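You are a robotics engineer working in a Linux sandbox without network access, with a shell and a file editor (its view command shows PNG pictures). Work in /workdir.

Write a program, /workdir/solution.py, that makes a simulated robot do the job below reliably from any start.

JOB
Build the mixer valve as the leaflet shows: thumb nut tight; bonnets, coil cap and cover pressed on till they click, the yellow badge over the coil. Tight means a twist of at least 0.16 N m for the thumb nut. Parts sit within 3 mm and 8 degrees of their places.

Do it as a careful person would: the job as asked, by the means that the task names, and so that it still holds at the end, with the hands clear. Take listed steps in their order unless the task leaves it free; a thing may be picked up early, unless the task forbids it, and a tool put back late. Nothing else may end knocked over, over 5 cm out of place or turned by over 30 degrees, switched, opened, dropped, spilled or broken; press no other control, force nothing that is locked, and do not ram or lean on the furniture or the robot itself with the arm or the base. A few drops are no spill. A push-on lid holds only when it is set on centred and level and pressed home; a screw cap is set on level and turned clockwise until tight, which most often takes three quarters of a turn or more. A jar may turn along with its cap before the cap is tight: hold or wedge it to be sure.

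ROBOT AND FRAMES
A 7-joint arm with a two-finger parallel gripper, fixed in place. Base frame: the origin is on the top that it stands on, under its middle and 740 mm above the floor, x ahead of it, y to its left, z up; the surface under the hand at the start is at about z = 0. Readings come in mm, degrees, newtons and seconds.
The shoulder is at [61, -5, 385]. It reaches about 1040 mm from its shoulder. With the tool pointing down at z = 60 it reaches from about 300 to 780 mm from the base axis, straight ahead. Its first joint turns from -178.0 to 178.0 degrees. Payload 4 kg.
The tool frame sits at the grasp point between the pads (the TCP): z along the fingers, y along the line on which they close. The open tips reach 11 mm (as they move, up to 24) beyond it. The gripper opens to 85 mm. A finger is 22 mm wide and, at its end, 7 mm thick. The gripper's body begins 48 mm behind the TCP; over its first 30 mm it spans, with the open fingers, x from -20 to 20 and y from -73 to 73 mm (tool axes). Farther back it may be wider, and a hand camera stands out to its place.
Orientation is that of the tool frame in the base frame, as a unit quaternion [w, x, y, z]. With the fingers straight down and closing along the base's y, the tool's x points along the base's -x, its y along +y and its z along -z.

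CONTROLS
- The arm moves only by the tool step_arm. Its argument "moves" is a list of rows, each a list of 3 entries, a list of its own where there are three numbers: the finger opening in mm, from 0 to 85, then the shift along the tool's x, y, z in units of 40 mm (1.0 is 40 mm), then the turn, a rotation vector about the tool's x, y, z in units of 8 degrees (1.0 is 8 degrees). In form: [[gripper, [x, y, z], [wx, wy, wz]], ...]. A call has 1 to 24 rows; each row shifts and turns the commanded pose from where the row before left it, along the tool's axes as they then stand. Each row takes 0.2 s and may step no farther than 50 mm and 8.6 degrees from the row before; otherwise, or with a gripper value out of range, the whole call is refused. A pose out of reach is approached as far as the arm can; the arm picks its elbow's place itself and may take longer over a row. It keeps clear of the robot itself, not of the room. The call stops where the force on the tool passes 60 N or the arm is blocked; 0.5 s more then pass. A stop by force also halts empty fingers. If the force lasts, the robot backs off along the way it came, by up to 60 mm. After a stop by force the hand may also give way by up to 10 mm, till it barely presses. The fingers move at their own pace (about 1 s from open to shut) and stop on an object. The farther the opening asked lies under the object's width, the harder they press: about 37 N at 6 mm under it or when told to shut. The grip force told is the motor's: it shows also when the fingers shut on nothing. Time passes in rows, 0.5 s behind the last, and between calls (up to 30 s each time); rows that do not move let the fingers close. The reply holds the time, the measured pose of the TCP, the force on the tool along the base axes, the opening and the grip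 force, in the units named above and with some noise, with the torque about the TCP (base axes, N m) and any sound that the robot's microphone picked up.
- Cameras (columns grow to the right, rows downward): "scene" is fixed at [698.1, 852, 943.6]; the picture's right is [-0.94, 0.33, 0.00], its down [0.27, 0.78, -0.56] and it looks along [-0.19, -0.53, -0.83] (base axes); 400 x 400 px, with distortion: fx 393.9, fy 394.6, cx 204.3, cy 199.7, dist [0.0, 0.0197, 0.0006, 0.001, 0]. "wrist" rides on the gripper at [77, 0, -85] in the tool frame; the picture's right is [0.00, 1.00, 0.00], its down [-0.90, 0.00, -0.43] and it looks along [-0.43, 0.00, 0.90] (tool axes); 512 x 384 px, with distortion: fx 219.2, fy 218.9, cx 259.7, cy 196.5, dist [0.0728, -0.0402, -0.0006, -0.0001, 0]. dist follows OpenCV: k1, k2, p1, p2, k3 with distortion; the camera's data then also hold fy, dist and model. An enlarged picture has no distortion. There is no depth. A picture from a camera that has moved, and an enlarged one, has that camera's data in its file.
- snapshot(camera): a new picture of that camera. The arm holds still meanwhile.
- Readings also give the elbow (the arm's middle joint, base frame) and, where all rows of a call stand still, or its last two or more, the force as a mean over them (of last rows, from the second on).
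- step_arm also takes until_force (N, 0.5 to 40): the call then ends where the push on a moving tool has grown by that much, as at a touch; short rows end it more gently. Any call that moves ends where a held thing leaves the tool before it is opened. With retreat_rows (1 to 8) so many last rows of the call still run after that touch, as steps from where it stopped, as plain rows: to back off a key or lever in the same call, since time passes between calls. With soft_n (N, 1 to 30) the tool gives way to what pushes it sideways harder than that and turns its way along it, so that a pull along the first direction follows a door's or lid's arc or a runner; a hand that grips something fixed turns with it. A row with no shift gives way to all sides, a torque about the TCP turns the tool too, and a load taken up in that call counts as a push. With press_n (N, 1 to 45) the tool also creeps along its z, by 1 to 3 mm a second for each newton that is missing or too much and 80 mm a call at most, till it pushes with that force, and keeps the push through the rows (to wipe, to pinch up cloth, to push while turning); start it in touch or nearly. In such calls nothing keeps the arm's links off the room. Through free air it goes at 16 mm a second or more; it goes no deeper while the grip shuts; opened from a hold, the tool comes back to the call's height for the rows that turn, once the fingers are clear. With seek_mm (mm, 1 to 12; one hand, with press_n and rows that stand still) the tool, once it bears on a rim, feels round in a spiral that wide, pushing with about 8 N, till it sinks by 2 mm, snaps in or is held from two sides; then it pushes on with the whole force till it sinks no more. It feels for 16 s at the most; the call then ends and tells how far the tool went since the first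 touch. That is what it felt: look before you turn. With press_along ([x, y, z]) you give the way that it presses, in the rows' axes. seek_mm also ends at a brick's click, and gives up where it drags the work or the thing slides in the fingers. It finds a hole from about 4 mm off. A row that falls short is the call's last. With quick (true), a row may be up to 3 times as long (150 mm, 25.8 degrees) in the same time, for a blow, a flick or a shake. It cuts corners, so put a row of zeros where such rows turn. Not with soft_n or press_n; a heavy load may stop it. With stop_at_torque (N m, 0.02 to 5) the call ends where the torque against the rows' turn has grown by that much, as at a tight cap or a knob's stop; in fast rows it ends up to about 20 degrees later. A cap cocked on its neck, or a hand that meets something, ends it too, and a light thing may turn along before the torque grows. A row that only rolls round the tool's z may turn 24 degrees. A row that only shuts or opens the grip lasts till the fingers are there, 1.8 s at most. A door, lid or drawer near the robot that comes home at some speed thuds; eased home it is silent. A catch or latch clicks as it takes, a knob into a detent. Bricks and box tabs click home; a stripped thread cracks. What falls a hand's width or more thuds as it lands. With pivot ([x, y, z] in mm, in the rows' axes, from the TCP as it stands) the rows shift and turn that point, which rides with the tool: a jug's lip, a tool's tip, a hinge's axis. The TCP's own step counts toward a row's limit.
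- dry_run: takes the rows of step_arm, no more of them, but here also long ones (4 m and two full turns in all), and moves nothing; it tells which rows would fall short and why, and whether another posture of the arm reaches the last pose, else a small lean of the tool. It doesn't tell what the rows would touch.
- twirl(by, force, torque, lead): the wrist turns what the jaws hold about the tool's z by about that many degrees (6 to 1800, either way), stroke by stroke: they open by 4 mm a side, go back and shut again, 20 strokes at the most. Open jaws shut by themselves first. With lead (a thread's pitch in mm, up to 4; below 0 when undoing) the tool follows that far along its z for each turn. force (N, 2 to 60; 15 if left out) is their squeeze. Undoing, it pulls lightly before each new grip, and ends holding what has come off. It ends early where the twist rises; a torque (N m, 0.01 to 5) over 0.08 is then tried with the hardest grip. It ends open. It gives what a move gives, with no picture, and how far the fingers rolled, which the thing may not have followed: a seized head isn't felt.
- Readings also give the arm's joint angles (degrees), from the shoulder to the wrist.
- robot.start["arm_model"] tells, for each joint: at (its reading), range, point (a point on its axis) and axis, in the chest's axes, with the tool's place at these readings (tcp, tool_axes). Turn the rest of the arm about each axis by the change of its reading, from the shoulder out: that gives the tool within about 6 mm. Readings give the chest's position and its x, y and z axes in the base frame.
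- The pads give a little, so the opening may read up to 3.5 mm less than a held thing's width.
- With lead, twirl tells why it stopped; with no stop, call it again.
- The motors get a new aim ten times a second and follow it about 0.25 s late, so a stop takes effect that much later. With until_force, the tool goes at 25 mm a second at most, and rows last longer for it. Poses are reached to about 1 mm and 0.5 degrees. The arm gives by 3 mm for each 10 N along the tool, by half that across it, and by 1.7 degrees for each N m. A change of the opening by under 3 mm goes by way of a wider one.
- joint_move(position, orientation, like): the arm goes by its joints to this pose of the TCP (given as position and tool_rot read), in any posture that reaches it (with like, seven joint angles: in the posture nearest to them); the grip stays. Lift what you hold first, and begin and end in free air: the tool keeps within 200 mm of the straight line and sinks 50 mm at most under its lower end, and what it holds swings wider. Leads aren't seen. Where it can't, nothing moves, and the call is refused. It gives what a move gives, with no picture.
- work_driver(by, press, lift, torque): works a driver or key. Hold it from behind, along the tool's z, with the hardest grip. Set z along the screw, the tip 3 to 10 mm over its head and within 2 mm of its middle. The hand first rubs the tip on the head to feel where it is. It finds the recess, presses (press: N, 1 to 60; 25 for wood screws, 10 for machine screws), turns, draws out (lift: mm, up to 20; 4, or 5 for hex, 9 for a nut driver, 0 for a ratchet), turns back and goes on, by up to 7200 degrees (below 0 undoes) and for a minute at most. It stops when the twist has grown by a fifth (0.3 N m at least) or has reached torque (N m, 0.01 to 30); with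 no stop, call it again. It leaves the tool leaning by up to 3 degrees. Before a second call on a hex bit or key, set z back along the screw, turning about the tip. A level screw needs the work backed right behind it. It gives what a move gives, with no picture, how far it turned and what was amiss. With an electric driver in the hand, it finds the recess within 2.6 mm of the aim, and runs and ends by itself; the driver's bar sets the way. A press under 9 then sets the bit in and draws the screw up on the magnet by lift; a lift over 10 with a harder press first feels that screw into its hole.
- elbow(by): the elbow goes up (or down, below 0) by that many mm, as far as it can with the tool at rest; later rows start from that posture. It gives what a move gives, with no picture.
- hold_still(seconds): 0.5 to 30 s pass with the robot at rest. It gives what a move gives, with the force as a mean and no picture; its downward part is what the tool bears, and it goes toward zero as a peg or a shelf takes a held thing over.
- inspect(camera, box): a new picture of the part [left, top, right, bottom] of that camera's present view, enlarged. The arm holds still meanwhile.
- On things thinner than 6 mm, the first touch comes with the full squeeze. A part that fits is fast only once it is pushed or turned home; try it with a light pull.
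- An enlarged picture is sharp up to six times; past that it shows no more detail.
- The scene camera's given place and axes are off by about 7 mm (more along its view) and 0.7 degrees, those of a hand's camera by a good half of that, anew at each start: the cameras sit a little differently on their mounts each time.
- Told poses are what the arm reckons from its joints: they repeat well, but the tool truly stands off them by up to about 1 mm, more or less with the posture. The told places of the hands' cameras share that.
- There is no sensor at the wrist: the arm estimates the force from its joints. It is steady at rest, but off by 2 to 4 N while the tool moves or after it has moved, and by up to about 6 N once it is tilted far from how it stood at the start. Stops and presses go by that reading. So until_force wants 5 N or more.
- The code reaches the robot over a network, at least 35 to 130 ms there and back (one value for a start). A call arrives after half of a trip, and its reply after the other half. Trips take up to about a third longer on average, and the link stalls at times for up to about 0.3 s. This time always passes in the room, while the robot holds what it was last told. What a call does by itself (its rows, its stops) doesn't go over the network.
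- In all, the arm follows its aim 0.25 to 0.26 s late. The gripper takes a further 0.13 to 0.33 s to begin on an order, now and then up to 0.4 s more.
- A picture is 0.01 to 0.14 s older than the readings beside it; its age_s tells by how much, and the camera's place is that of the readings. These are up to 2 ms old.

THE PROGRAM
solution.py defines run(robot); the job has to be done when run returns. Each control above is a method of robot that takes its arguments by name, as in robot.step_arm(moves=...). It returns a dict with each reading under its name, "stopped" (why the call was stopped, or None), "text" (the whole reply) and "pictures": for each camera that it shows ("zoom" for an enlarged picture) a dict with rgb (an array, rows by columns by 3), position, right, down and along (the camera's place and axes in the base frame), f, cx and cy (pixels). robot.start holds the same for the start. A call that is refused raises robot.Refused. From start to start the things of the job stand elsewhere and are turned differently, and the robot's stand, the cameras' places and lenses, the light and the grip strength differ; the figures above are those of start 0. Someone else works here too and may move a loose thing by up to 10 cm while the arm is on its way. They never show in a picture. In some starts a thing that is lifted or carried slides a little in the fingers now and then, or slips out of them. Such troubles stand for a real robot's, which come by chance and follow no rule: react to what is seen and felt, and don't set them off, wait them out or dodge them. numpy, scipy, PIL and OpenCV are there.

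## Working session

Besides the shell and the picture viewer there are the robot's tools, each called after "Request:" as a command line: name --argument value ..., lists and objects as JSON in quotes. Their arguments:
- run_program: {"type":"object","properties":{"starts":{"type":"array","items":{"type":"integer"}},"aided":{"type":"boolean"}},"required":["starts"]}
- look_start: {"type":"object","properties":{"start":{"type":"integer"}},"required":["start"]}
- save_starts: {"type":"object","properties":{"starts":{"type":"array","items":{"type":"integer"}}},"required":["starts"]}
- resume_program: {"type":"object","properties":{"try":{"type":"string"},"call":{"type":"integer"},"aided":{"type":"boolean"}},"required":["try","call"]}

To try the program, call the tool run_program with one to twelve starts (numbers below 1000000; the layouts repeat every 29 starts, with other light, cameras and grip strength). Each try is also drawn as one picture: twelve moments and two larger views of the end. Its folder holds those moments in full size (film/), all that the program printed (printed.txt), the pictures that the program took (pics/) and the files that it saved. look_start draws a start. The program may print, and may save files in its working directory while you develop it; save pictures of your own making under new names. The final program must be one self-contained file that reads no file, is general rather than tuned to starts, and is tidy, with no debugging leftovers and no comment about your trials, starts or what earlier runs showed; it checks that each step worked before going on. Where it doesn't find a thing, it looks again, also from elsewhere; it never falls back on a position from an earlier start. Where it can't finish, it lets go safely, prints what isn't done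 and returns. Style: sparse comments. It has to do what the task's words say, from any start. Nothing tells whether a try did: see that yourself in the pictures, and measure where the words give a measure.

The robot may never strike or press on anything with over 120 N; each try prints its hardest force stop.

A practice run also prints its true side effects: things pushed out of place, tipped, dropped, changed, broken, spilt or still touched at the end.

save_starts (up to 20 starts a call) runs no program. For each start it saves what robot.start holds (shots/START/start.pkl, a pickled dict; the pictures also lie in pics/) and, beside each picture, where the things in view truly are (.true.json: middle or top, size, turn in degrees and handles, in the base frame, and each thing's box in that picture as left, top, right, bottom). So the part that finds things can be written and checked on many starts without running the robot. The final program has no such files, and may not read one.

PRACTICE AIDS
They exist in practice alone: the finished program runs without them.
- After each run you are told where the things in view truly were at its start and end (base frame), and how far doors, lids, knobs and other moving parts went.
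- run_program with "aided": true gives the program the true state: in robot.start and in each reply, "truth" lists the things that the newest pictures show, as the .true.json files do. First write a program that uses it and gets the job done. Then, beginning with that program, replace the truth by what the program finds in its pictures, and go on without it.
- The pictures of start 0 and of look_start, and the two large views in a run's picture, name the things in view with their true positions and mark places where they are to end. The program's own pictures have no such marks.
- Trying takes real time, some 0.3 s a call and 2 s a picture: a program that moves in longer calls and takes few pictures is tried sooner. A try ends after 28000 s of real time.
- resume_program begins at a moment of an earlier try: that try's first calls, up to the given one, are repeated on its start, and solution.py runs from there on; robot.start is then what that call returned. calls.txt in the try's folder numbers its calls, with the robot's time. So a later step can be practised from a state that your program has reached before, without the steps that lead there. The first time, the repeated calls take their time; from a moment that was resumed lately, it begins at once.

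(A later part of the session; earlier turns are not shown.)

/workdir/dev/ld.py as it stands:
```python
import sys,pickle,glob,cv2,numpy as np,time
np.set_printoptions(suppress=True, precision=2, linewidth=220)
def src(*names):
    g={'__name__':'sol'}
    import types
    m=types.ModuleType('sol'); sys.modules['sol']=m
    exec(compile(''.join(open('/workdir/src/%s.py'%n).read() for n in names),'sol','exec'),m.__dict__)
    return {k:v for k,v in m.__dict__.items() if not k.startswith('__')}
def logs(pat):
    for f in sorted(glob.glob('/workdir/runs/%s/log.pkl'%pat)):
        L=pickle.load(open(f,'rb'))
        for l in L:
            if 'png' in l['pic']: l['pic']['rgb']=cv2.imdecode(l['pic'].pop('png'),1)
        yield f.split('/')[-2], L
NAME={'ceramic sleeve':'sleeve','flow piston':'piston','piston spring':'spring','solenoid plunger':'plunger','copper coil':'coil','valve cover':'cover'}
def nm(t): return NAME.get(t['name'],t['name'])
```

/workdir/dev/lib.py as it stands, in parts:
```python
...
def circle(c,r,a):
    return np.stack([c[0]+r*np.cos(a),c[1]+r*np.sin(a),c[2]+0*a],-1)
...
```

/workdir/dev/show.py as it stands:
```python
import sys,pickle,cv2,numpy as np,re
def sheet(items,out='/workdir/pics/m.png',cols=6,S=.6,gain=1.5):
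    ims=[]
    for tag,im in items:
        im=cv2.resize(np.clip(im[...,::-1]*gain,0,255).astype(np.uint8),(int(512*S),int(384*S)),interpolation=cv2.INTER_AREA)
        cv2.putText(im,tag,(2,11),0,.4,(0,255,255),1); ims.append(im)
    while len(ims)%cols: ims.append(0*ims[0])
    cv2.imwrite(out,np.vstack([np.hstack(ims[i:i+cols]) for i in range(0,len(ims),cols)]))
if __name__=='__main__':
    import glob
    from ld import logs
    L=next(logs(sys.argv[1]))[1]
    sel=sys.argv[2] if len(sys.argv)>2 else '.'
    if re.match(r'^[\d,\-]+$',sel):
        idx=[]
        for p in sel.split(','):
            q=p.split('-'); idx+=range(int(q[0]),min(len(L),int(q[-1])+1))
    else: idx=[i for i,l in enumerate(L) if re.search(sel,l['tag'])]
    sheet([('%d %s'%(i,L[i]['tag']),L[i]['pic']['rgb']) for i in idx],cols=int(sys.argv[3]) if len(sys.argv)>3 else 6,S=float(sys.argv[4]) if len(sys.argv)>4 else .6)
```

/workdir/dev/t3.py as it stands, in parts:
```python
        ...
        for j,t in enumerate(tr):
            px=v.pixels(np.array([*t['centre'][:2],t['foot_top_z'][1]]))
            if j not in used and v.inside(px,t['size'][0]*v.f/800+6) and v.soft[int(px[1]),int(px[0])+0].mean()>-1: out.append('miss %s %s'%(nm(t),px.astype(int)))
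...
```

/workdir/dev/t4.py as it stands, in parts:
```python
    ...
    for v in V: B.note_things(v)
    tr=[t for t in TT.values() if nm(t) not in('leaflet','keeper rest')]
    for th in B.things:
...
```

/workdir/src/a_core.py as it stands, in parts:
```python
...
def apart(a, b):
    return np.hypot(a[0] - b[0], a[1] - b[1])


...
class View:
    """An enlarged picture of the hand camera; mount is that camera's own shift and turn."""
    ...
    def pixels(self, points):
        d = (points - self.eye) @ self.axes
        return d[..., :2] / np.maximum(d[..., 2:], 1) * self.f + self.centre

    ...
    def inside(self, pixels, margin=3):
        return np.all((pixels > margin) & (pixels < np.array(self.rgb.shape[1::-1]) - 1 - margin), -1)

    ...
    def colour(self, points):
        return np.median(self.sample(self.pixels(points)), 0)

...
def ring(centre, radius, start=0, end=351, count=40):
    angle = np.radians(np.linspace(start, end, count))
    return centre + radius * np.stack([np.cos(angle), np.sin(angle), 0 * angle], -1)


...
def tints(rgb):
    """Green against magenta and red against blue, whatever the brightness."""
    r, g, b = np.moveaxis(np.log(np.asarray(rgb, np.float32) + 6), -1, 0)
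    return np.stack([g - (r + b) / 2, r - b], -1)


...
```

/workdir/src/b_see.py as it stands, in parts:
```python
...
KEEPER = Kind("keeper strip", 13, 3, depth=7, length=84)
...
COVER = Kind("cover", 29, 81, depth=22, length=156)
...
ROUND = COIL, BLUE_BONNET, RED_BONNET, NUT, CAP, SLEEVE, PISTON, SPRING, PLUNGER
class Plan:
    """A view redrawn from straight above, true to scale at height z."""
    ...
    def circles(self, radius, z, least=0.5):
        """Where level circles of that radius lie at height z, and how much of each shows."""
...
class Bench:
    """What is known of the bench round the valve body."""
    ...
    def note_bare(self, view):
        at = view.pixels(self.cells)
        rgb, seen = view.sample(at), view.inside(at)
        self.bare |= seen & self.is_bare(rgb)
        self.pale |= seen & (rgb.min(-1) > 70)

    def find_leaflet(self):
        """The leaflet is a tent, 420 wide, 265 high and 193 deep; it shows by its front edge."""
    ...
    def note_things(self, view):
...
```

```bash
cd /workdir; for s in 0 2 5 7; do echo == $s; grep -v '^ *File\|^     \|done True\|twirl.*None' runs/013_start$s/out.txt | awk '/^   down False/{next} {print}' | cut -c1-150; done; for s in 8 18; do grep -A1 File runs/013_start$s/out.txt | grep -v '^--' | tail -12 | cut -c1-170; done
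```

```text
== 0
[577.82 202.67  -0.99] 45.09353975840451 [-0.58 -1.36  7.68 -0.44  0.04  0.07] 12 17
sleeve [482.02  43.48  31.  ] 6 [0. 0.] cost 0.0 share 0.94 0.82 [ 0.75 -0.02 -0.  ]
sleeve [510.38 250.54  31.  ] -16 [-45.   0.] cost 0.8 share 0.99 0.82 [ 0.67 -0.31 -0.  ]
piston [410.81 164.14  22.  ] 25 [-0.  0.] cost 0.0 share 1.00 0.98 [ 0.23 -0.37 -0.  ]
piston [348.62 158.26  22.  ] 14 [-15.   0.] cost 0.2 share 0.90 0.95 [ 0.08  0.06 -0.  ]
spring [369.57  31.21  19.  ] 6 [-0.  0.] cost 0.0 share 0.98 0.00 [ 0.17 -0.08 -0.  ]
NOT THERE AT HOVER
spring [350.67 205.54  19.  ] 35 [0. 0.] cost 0.0 share 0.93 0.77 [ 0.19 -0.05 -0.  ]
spring [403.41 -25.15  19.  ] -4 [0. 0.] cost 0.0 share 0.95 0.65 [ 0.19 -0.61 -0.  ]
red bonnet [373.71 -71.67  26.  ] -13 [-0.  0.] cost 0.0 share 0.77 0.88 [ 0.23 -0.18 -0.  ]
   press 95.4 [-4.5, 0.8, 13.8] ['heard: snap']
blue bonnet [302.06 174.25  26.  ] 36 [0. 0.] cost 0.0 share 0.55 0.77 [-0.06  0.11 -0.  ]
   press 94.8 [-2.3, -1.8, 11.7] ['heard: snap']
keeper strip [723.34 285.84  16.19] -130 [27. 10.] cost 1.4 share 0.97 0.92 [ 0.15 -0.29  0.25]
thumb nut [540.22 391.79  15.  ] 39 [-0.  0.] cost 0.0 share 0.38 0.34 [ 0.39 -0.06 -0.  ]
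   down True 130.5 128.5 [0.7, 0.5, 2.6] 25.5 []
   twirl 123.9 [0.11, -0.4, 0.04] the twist at the wrist rose to the torque asked for ['strokes: 2', 'stopped: the twist at the wrist rose to the torq
plunger [594.16 408.51  38.  ] 37 [-0.  0.] cost 0.0 share 0.95 0.98 [ 0.3   0.11 -0.  ]
coil [587.92 472.85  27.  ] 42 [-0.  0.] cost 0.0 share 0.60 0.45 [0.07 0.17 0.  ]
   down True 75.1 73.6 [0.4, -0.4, 2.4] 35.2 []
coil cap [698.   557.78  15.  ] 41 [-0. 30.] cost 3.0 share 0.82 0.77 [ 0.16  0.2  -0.  ]
   press 103.7 [-3.7, 0.5, 12.3] ['heard: snap']
cover [848.95 429.93  81.  ] 36 [ 8. 40.] cost 4.1 share 0.57 0.38 [ 0.1   0.08 -0.  ]
NOT THERE AT HOVER
cover [849.17 430.07  81.  ] 36 [ 8. 40.] cost 4.1 share 0.69 0.54 [-0.38  0.17 -0.  ]
   press 67.4 [-2.4, -0.1, 7.3] ['heard: snap']
   done False
== 2
[577.65 203.26   0.48] 44.98695564512116 [ 3.29  5.21  7.04  0.08 -0.04 -0.05] 14 17
sleeve [464.62 201.69  31.  ] -48 [-75.   0.] cost 1.3 share 0.93 0.84 [ 0.06  0.17 -0.  ]
   down True 91.5 73.7 [1.2, 0.9, 0.5] 18.0 []
   seek 73.0 [-1.54 -1.46] stopped in row 2: it sank and bears again, or is held from two sides; the commanded pose is now the measured one
sleeve [535.62  72.37  31.  ] 39 [30.  0.] cost 0.5 share 0.82 0.83 [-0.11  0.03 -0.  ]
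piston [560.88 100.88  22.  ] -49 [-60.   0.] cost 1.1 share 0.95 0.77 [-0.58  0.29  0.  ]
piston [399.48 127.25  22.  ] 21 [0. 0.] cost 0.0 share 0.98 0.98 [-0.65 -0.3   0.  ]
spring [351.18  96.01  19.  ] 18 [0. 0.] cost 0.0 share 0.82 0.77 [-0.73  0.03 -0.  ]
spring [473.51   4.64  19.  ] 1 [-0.  0.] cost 0.0 share 0.98 0.80 [-0.17  0.08 -0.  ]
red bonnet [501.52 -71.95  26.  ] -9 [-0.  0.] cost 0.0 share 0.65 0.88 [-0.2   0.09  0.  ]
   press 93.7 [-1.8, -0.7, 12.0] ['heard: snap']
blue bonnet [296.76 184.82  26.  ] 38 [0. 0.] cost 0.0 share 0.70 0.90 [-0.79 -0.38 -0.  ]
   press 94.3 [0.5, -2.3, 11.6] ['heard: snap']
keeper strip [732.76 276.58  17.4 ] -135 [23. 10.] cost 1.4 share 0.83 0.80 [-0.34 -0.24 -0.16]
thumb nut [524.59 281.45  15.  ] 106 [75.  0.] cost 1.2 share 0.31 0.37 [ 0.24 -0.43 -0.  ]
   twirl 124.4 [-0.18, 0.4, -0.3] the twist at the wrist rose to the torque asked for ['strokes: 2', 'stopped: the twist at the wrist rose to the torq
plunger [673.38 386.96  38.  ] 32 [ 0. 10.] cost 1.0 share 0.93 1.00 [-0.19  0.13  0.  ]
coil [596.44 430.48  27.  ] 39 [-0.  0.] cost 0.0 share 0.66 0.30 [-0.54 -0.33  0.  ]
coil cap [765.04 471.52  15.  ] 34 [ 0. 30.] cost 3.0 share 0.77 0.77 [-0.04  0.19 -0.  ]
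   down True 110.7 104.3 [2.4, 0.5, -0.2] 24.8 []
   seek 104.7 [4.53 4.73] stopped in row 2: it sank and bears again, or is held from two sides; the commanded pose is now the measured one
   press 103.3 [-3.7, -2.5, 15.8] []
cover [866.87 357.44  81.  ] 35 [11. 40.] cost 4.2 share 0.60 0.53 [-0.32 -0.02 -0.  ]
   press 65.4 [1.3, -1.7, 0.6] ['heard: snap']
   done False
== 5
[578.26 202.37  -0.42] 44.94651336474538 [-3.47 -2.67  7.31 -0.34  0.01  0.17] 13 17
sleeve [563.21  56.9   31.  ] 7 [0. 0.] cost 0.0 share 0.95 0.86 [ 0.32 -0.   -0.  ]
sleeve [389.83 149.67  31.  ] 24 [0. 0.] cost 0.0 share 0.95 0.79 [ 0.24  0.3  -0.  ]
piston [446.09 196.23  22.  ] 27 [0. 0.] cost 0.0 share 0.93 0.98 [-0.05  0.03 -0.  ]
piston [372.59  98.69  22.  ] 18 [0. 0.] cost 0.0 share 0.93 0.98 [-0.18 -0.03 -0.  ]
spring [429.33 136.83  19.  ] 50 [30.  0.] cost 0.5 share 0.98 0.70 [-0.25  0.05 -0.  ]
spring [437.35 -58.59  19.  ] -9 [0. 0.] cost 0.0 share 1.00 0.70 [ 0.07 -0.36 -0.  ]
red bonnet [454.27  60.49  26.  ] 9 [-0.  0.] cost 0.0 share 0.62 0.77 [-0.55 -0.14 -0.  ]
   press 94.6 [-2.2, -1.1, 12.9] ['heard: snap']
blue bonnet [301.6  172.38  26.  ] 36 [0. 0.] cost 0.0 share 0.62 0.85 [-0.33 -0.03 -0.  ]
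   press 94.5 [-4.0, -0.4, 8.7] ['heard: snap']
keeper strip [742.37 203.04  16.48] 45 [29.  0.] cost 8.1 share 0.95 0.86 [-0.06  0.37  0.34]
thumb nut [693.64 256.1   15.  ] 22 [0. 0.] cost 0.0 share 0.61 0.03 [ 0.1  -0.31  0.  ]
NOT THERE AT HOVER
thumb nut [743.4 277.8  15. ] 22 [ 0. 10.] cost 51.0 share 0.32 0.31 [-0.04 -0.38 -0.  ]
   twirl 135.2 [0.3, 0.18, 0.04] the grip shut on nothing ['strokes: 3', 'stopped: the grip shut on nothing']
   twirl 135.2 [0.31, 0.15, 0.02] the jaws are shut, and hold nothing ['strokes: 0', 'stopped: the jaws are shut, and hold nothing']
   twirl 135.2 [0.34, 0.17, 0.03] the jaws are shut, and hold nothing ['strokes: 0', 'stopped: the jaws are shut, and hold nothing']
   twirl 135.2 [0.33, 0.17, 0.03] the jaws are shut, and hold nothing ['strokes: 0', 'stopped: the jaws are shut, and hold nothing']
   twirl 135.2 [0.33, 0.15, 0.05] the jaws are shut, and hold nothing ['strokes: 0', 'stopped: the jaws are shut, and hold nothing']
plunger [520.82 359.63  38.  ] 38 [-0.  0.] cost 0.0 share 0.98 0.95 [ 0.    0.01 -0.  ]
coil [580.95 482.14  27.  ] 43 [0. 0.] cost 0.0 share 0.57 0.50 [ 0.07 -0.3   0.  ]
coil cap [693.65 467.25  15.  ] 36 [ 0. 20.] cost 2.0 share 0.77 0.80 [ 0.2  -0.04 -0.  ]
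   down True 111.3 104.3 [2.3, -0.6, -0.3] 24.8 []
   seek 103.8 [0.14 0.48] stopped in row 2: it sank and bears again, or is held from two sides; the commanded pose is now the measured one
   press 102.8 [-4.9, -3.8, 12.0] ['heard: snap']
cover [853.57 382.3   81.  ] 63 [38. 50.] cost 6.1 share 0.65 0.57 [-0.12  0.4  -0.  ]
   press 66.6 [-4.0, -1.4, 4.6] ['heard: snap']
   done False
== 7
[577.9  201.39  -0.5 ] 44.86825778680441 [ 0.51 -0.69 -5.88 -0.12 -0.4  -0.11] 14 17
sleeve [477.13 217.31  31.  ] 103 [75.  0.] cost 1.3 share 0.94 0.91 [-0.26  0.33 -0.  ]
   down True 93.3 73.7 [-1.5, -0.6, 3.8] 18.4 []
   seek 74.5 [ 0.15 -0.22] stopped in row 2: it sank and bears again, or is held from two sides; the commanded pose is now the measured one
sleeve [441.52 108.6   31.  ] 16 [0. 0.] cost 0.0 share 0.94 0.84 [ 0.37  0.25 -0.  ]
piston [412.03  72.19  22.  ] 12 [0. 0.] cost 0.0 share 1.00 0.98 [ 0.05  0.12 -0.  ]
piston [423.44 252.29  22.  ] 35 [-0.  0.] cost 0.0 share 0.95 1.00 [ 0.41  0.25 -0.  ]
spring [477.97  78.97  19.  ] 11 [-0.  0.] cost 0.0 share 1.00 0.80 [-0.06 -0.15 -0.  ]
spring [384.78 151.62  19.  ] 25 [-0.  0.] cost 0.0 share 0.90 0.75 [-0.1  -0.47 -0.  ]
red bonnet [420.83 -99.72  26.  ] -15 [-0.  0.] cost 0.0 share 0.82 0.80 [ 0.19  0.16 -0.  ]
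   press 94.6 [-2.8, 0.1, 12.2] ['heard: snap']
blue bonnet [356.46 110.29  26.  ] 20 [-0.  0.] cost 0.0 share 0.75 0.77 [-0.44 -0.09 -0.  ]
   press 94.2 [-2.5, 1.8, 9.7] ['heard: snap']
keeper strip [707.51 299.13  15.9 ] -146 [9. 0.] cost 0.2 share 0.91 0.94 [-0.47 -0.02  0.27]
thumb nut [670.94 208.25  15.  ] 124 [105.   0.] cost 9.0 share 0.39 0.34 [ 0.04 -0.08  0.  ]
   down True 129.1 128.5 [-0.2, 0.3, 1.9] 25.9 []
   twirl 125.9 [0.01, -0.22, 0.08] the twist at the wrist rose to the torque asked for ['strokes: 2', 'stopped: the twist at the wrist rose to the tor
plunger [717.54 390.1   38.  ] 31 [ 0. 10.] cost 1.0 share 0.95 1.00 [ 0.13  0.16 -0.  ]
NOT THERE AT TOP coil
NOT THERE AT TOP coil
NOT THERE AT TOP coil
NOT THERE AT TOP coil
Traceback (most recent call last):
<run_path>.Trouble: the coil could not be picked up
  File "solution.py", line 932, in main
    Job(robot).build()
  File "solution.py", line 900, in build
    self.measure_body(self.find_body())
  File "solution.py", line 682, in measure_body
    self.camera_to(middle + ahead * unit(yaw) + left * unit(yaw + 90) + z * UP, yaw + spin, lean)
  File "solution.py", line 658, in camera_to
    self.arm.move(eye - axes @ CAMERA, axes)
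  File "solution.py", line 122, in move
    self.follow([(p, self.aim_axes if axes is None else axes)], step)
  File "solution.py", line 117, in follow
    raise Trouble(stopped)
  File "solution.py", line 932, in main
    Job(robot).build()
  File "solution.py", line 905, in build
    self.pick(step)
  File "solution.py", line 796, in pick
    view = self.look_down(thing.top, heading(axes[:, 1]) + 90, attitude(p, axes)[1], 18 + max(kind.radius, kind.length / 2))
  File "solution.py", line 779, in look_down
    self.travel(p, axes)
  File "solution.py", line 712, in travel
    arm.follow([poses[0]] * 2 + poses[1:] + [poses[-1], (p, axes)])
  File "solution.py", line 117, in follow
    raise Trouble(stopped)
```

```bash
cd /workdir/dev; cat > t6.py <<'E'
from ld import *
from show import sheet
globals().update(src('a_core','b_see'))
K={k.name:k for k in ROUND+(KEEPER,COVER)}
it=[]
for n,L in logs(sys.argv[1]):
    ref=None
    for i,l in enumerate(L):
        if l['hold'] and 'see_hold' in l['tag']:
            name,top,axes=l['hold']; k=K[name]
            c=l['p']+l['R']@(top-axes[:,2]*(k.height/2-(2.5 if 'bonnet' in name else 0)))
            T=[t for t in l['truth'] if nm(t)==name]
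            if not T: print(n,i,l['tag'][:22],'no truth',l['w']); it.append(('%s %d %s'%(n[9:],i,l['tag'][:18]),l['pic']['rgb'])); continue
            t=min(T,key=lambda t:np.linalg.norm(t['centre']-c)); d=(t['centre']-c)@l['R']
            if 'gripped' in l['tag']: ref=d; g=(i,l)
            if np.linalg.norm(d-ref)>1.8 or t['tilt']>1 or np.linalg.norm(d)>2.5:
                print(n,i,l['tag'][:22],ref,d,'tilt',t['tilt'],l['w'],l['t'])
                it+=[('%s %d %s'%(n[9:],j,x['tag'][:18]),x['pic']['rgb']) for j,x in (g,(i,l))]
if it: sheet(it[:30],cols=6,S=.55,gain=1.2)
E
python t6.py '01[23]*'; tail -5 ../runs/013_start8/calls.txt | cut -c1-400;  tail -3 ../runs/013_start18/calls.txt | cut -c1-400
```

```text
013_start10 68 keeper strip gripped s [ 0.73 -0.2  -2.67] [ 0.73 -0.2  -2.67] tilt 0 26.1 261.0
013_start5 22 sleeve over see_hold<p [-0.17 -0.41 -0.5 ] [-1.03  0.12 -3.2 ] tilt 0 18.0 67.0
013_start5 27 sleeve lifted see_hold [ 0.34 -0.14 -0.5 ] [-0.58 -0.44 -2.7 ] tilt 0 18.4 85.2
013_start5 28 sleeve over see_hold<p [ 0.34 -0.14 -0.5 ] [-0.06 -0.03 -2.7 ] tilt 1 18.4 90.2
013_start5 107 plunger gripped see_ho [-0.43 -0.62  0.  ] [-0.43 -0.62  0.  ] tilt 2 12.0 491.1
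013_start5 108 plunger lifted see_hol [-0.43 -0.62  0.  ] [-0.12 -0.7   0.5 ] tilt 2 12.0 492.4
013_start5 109 plunger over see_hold< [-0.43 -0.62  0.  ] [-0.37 -0.96 -0.2 ] tilt 2 12.0 496.6
013_start6 76 thumb nut over see_hol [-0.2   0.51 -0.5 ] [-0.02 -0.08  1.4 ] tilt 0 25.3 303.8
013_start7 28 sleeve over see_hold<p [ 0.54 -0.71 -0.5 ] [ 0.61 -0.23 -4.1 ] tilt 0 18.1 92.5
013_start7 76 thumb nut over see_hol [ 1.42  0.92 -0.5 ] [ 1.62 -1.01 -0.7 ] tilt 0 25.9 287.5
12 18.2 s step_arm
13 18.3 s inspect
14 21.2 s step_arm
15 21.3 s inspect
16 22.1 s step_arm
156 216.1 s step_arm
157 216.2 s inspect
158 220.7 s step_arm
```

View /workdir/pics/m.png

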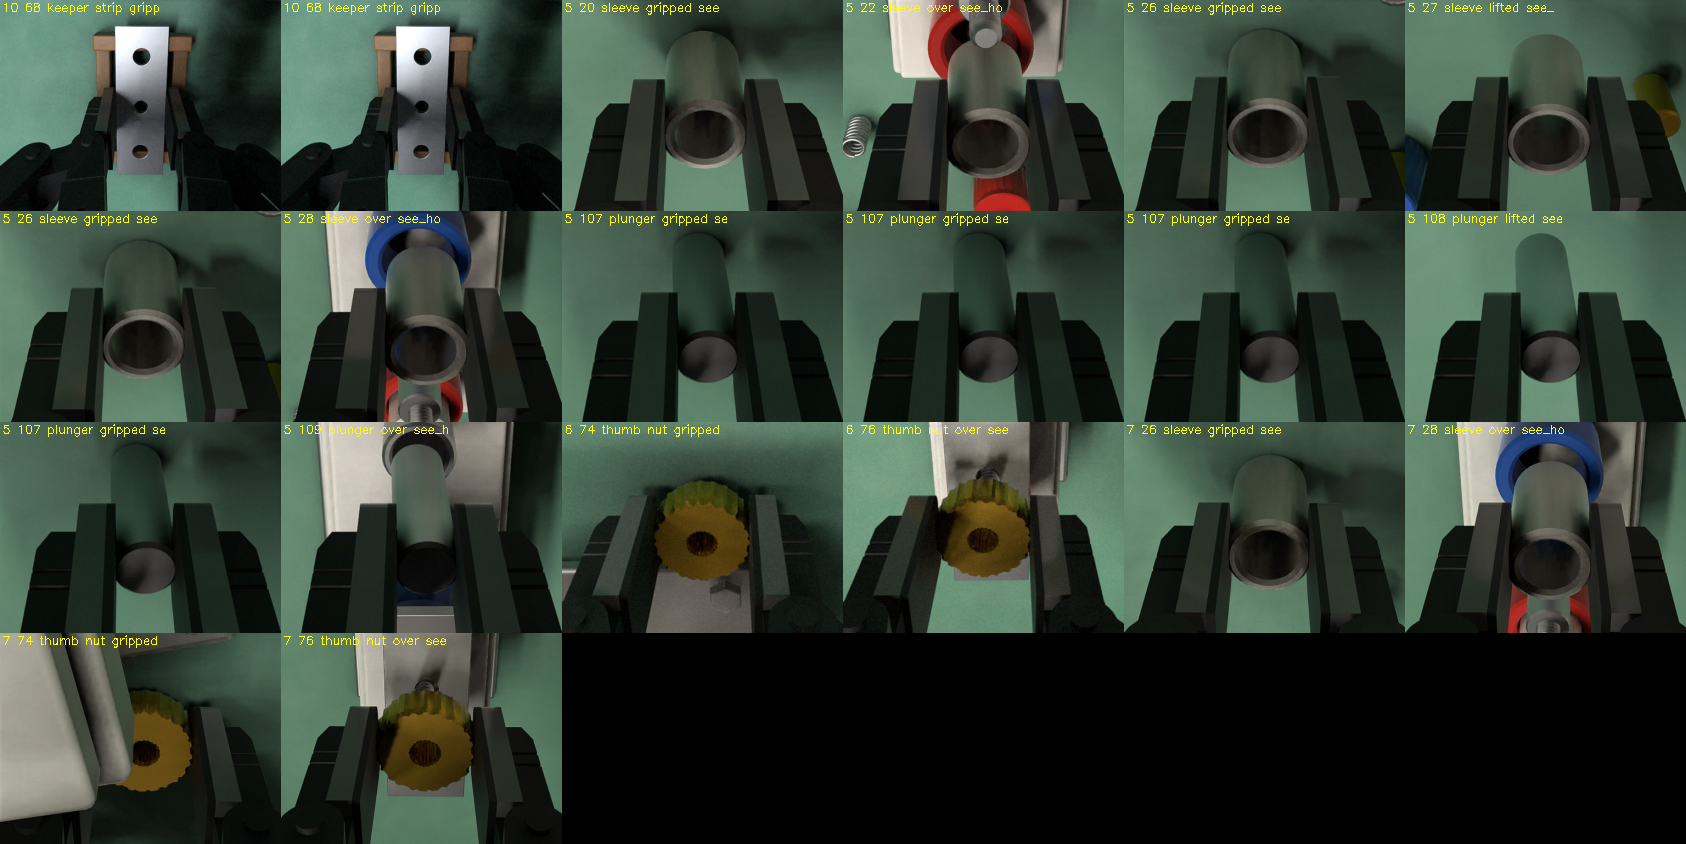

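```bash
cd /workdir/dev; cat > t7.py <<'E'
from ld import *
from show import sheet
globals().update(src('a_core','b_see'))
it=[]
for n,L in logs(sys.argv[1]):
    S=[l for l in L if l['tag'].startswith('survey')][:8]
    if not S: continue
    o,yaw,tint=S[0]['body']; B=Bench(o,yaw,tint); V=[View(l['pic'],l['mount']) for l in S]
    for v in V: B.note_bare(v)
    B.find_leaflet()
    for v in V: B.note_things(v)
    TT={tuple(t['centre']):t for l in L[:L.index(S[-1])+1] for t in l['truth']} if False else {tuple(t['centre']):t for l in S for t in l['truth']}
    tr=[t for t in TT.values() if nm(t) not in('leaflet','keeper rest')]; E=[]
    for th in B.things:
        c=[t for t in tr if apart(t['centre'],th.top)<8 and nm(t)==th.kind.name]
        if c: tr.remove(c[0]); E.append(apart(c[0]['centre'],th.top))
        else: print(n,'false',th.kind.name,th.top,th.score); tr.append(dict(name='F '+th.kind.name,centre=th.top,foot_top_z=[0,th.top[2]]))
    print(n,len(B.things),'err',np.round(np.mean(E),2),np.round(max(E),2),'missed',[nm(t) for t in tr])
    for t in tr:
        for v in V:
            px=v.pixels(np.array([*t['centre'][:2],t['foot_top_z'][1]]))
            if v.inside(px):
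                im=v.rgb.copy(); cv2.circle(im,tuple(px.astype(int).tolist()),40,(255,0,0)); it.append((n[9:]+' '+nm(t),im))
if it: sheet(it[:18],cols=4,S=.8,gain=1)
E
python t7.py '01[23]*'; python - <<'E'
from ld import *
globals().update(src('a_core','b_see'))
for n,L in logs('013_start7'):
    l=[l for l in L if l['tag'].startswith('coil top look_down')][0]
    v=View(l['pic'],l['mount']); P=Plan(v,25); print(P.circles(17.3,27),P.circles(9.7,27,.3)); top=P.circles(17.3,27)[0][0]
    f=v.colour(ring(top,14.7)); c=v.colour(ring(top,2.5)); print(f,c,tints(f),tints(c),l['body'][2]); cv2.imwrite('../pics/m2.png',v.rgb[...,::-1])
E
```

```text
012_start24 14 err 0.82 1.53 missed []
012_start3 14 err 2.14 2.54 missed []
013_start0 12 err 0.68 1.24 missed ['red bonnet', 'coil cap']
013_start10 14 err 1.52 2.09 missed []
013_start18 14 err 1.78 3.21 missed []
013_start2 14 err 0.75 1.59 missed []
013_start5 13 err 0.84 1.47 missed ['piston']
013_start6 false plunger [621.55 285.65  38.  ] 0.7127691430231786
013_start6 15 err 0.95 1.81 missed ['F plunger']
013_start7 14 err 1.65 2.58 missed []
[(array([611.99, 468.77,  27.  ]), np.float32(0.96234226))] [(array([611.59, 469.17,  27.  ]), np.float32(0.95193005)), (array([619.12, 465.6 ,  27.  ]), np.float32(0.51086485))]
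[76.55 75.57 71.54] [53.9  63.3  53.92] [0.02 0.06] [ 0.15 -0.  ] [ 0.25 -0.09]
```

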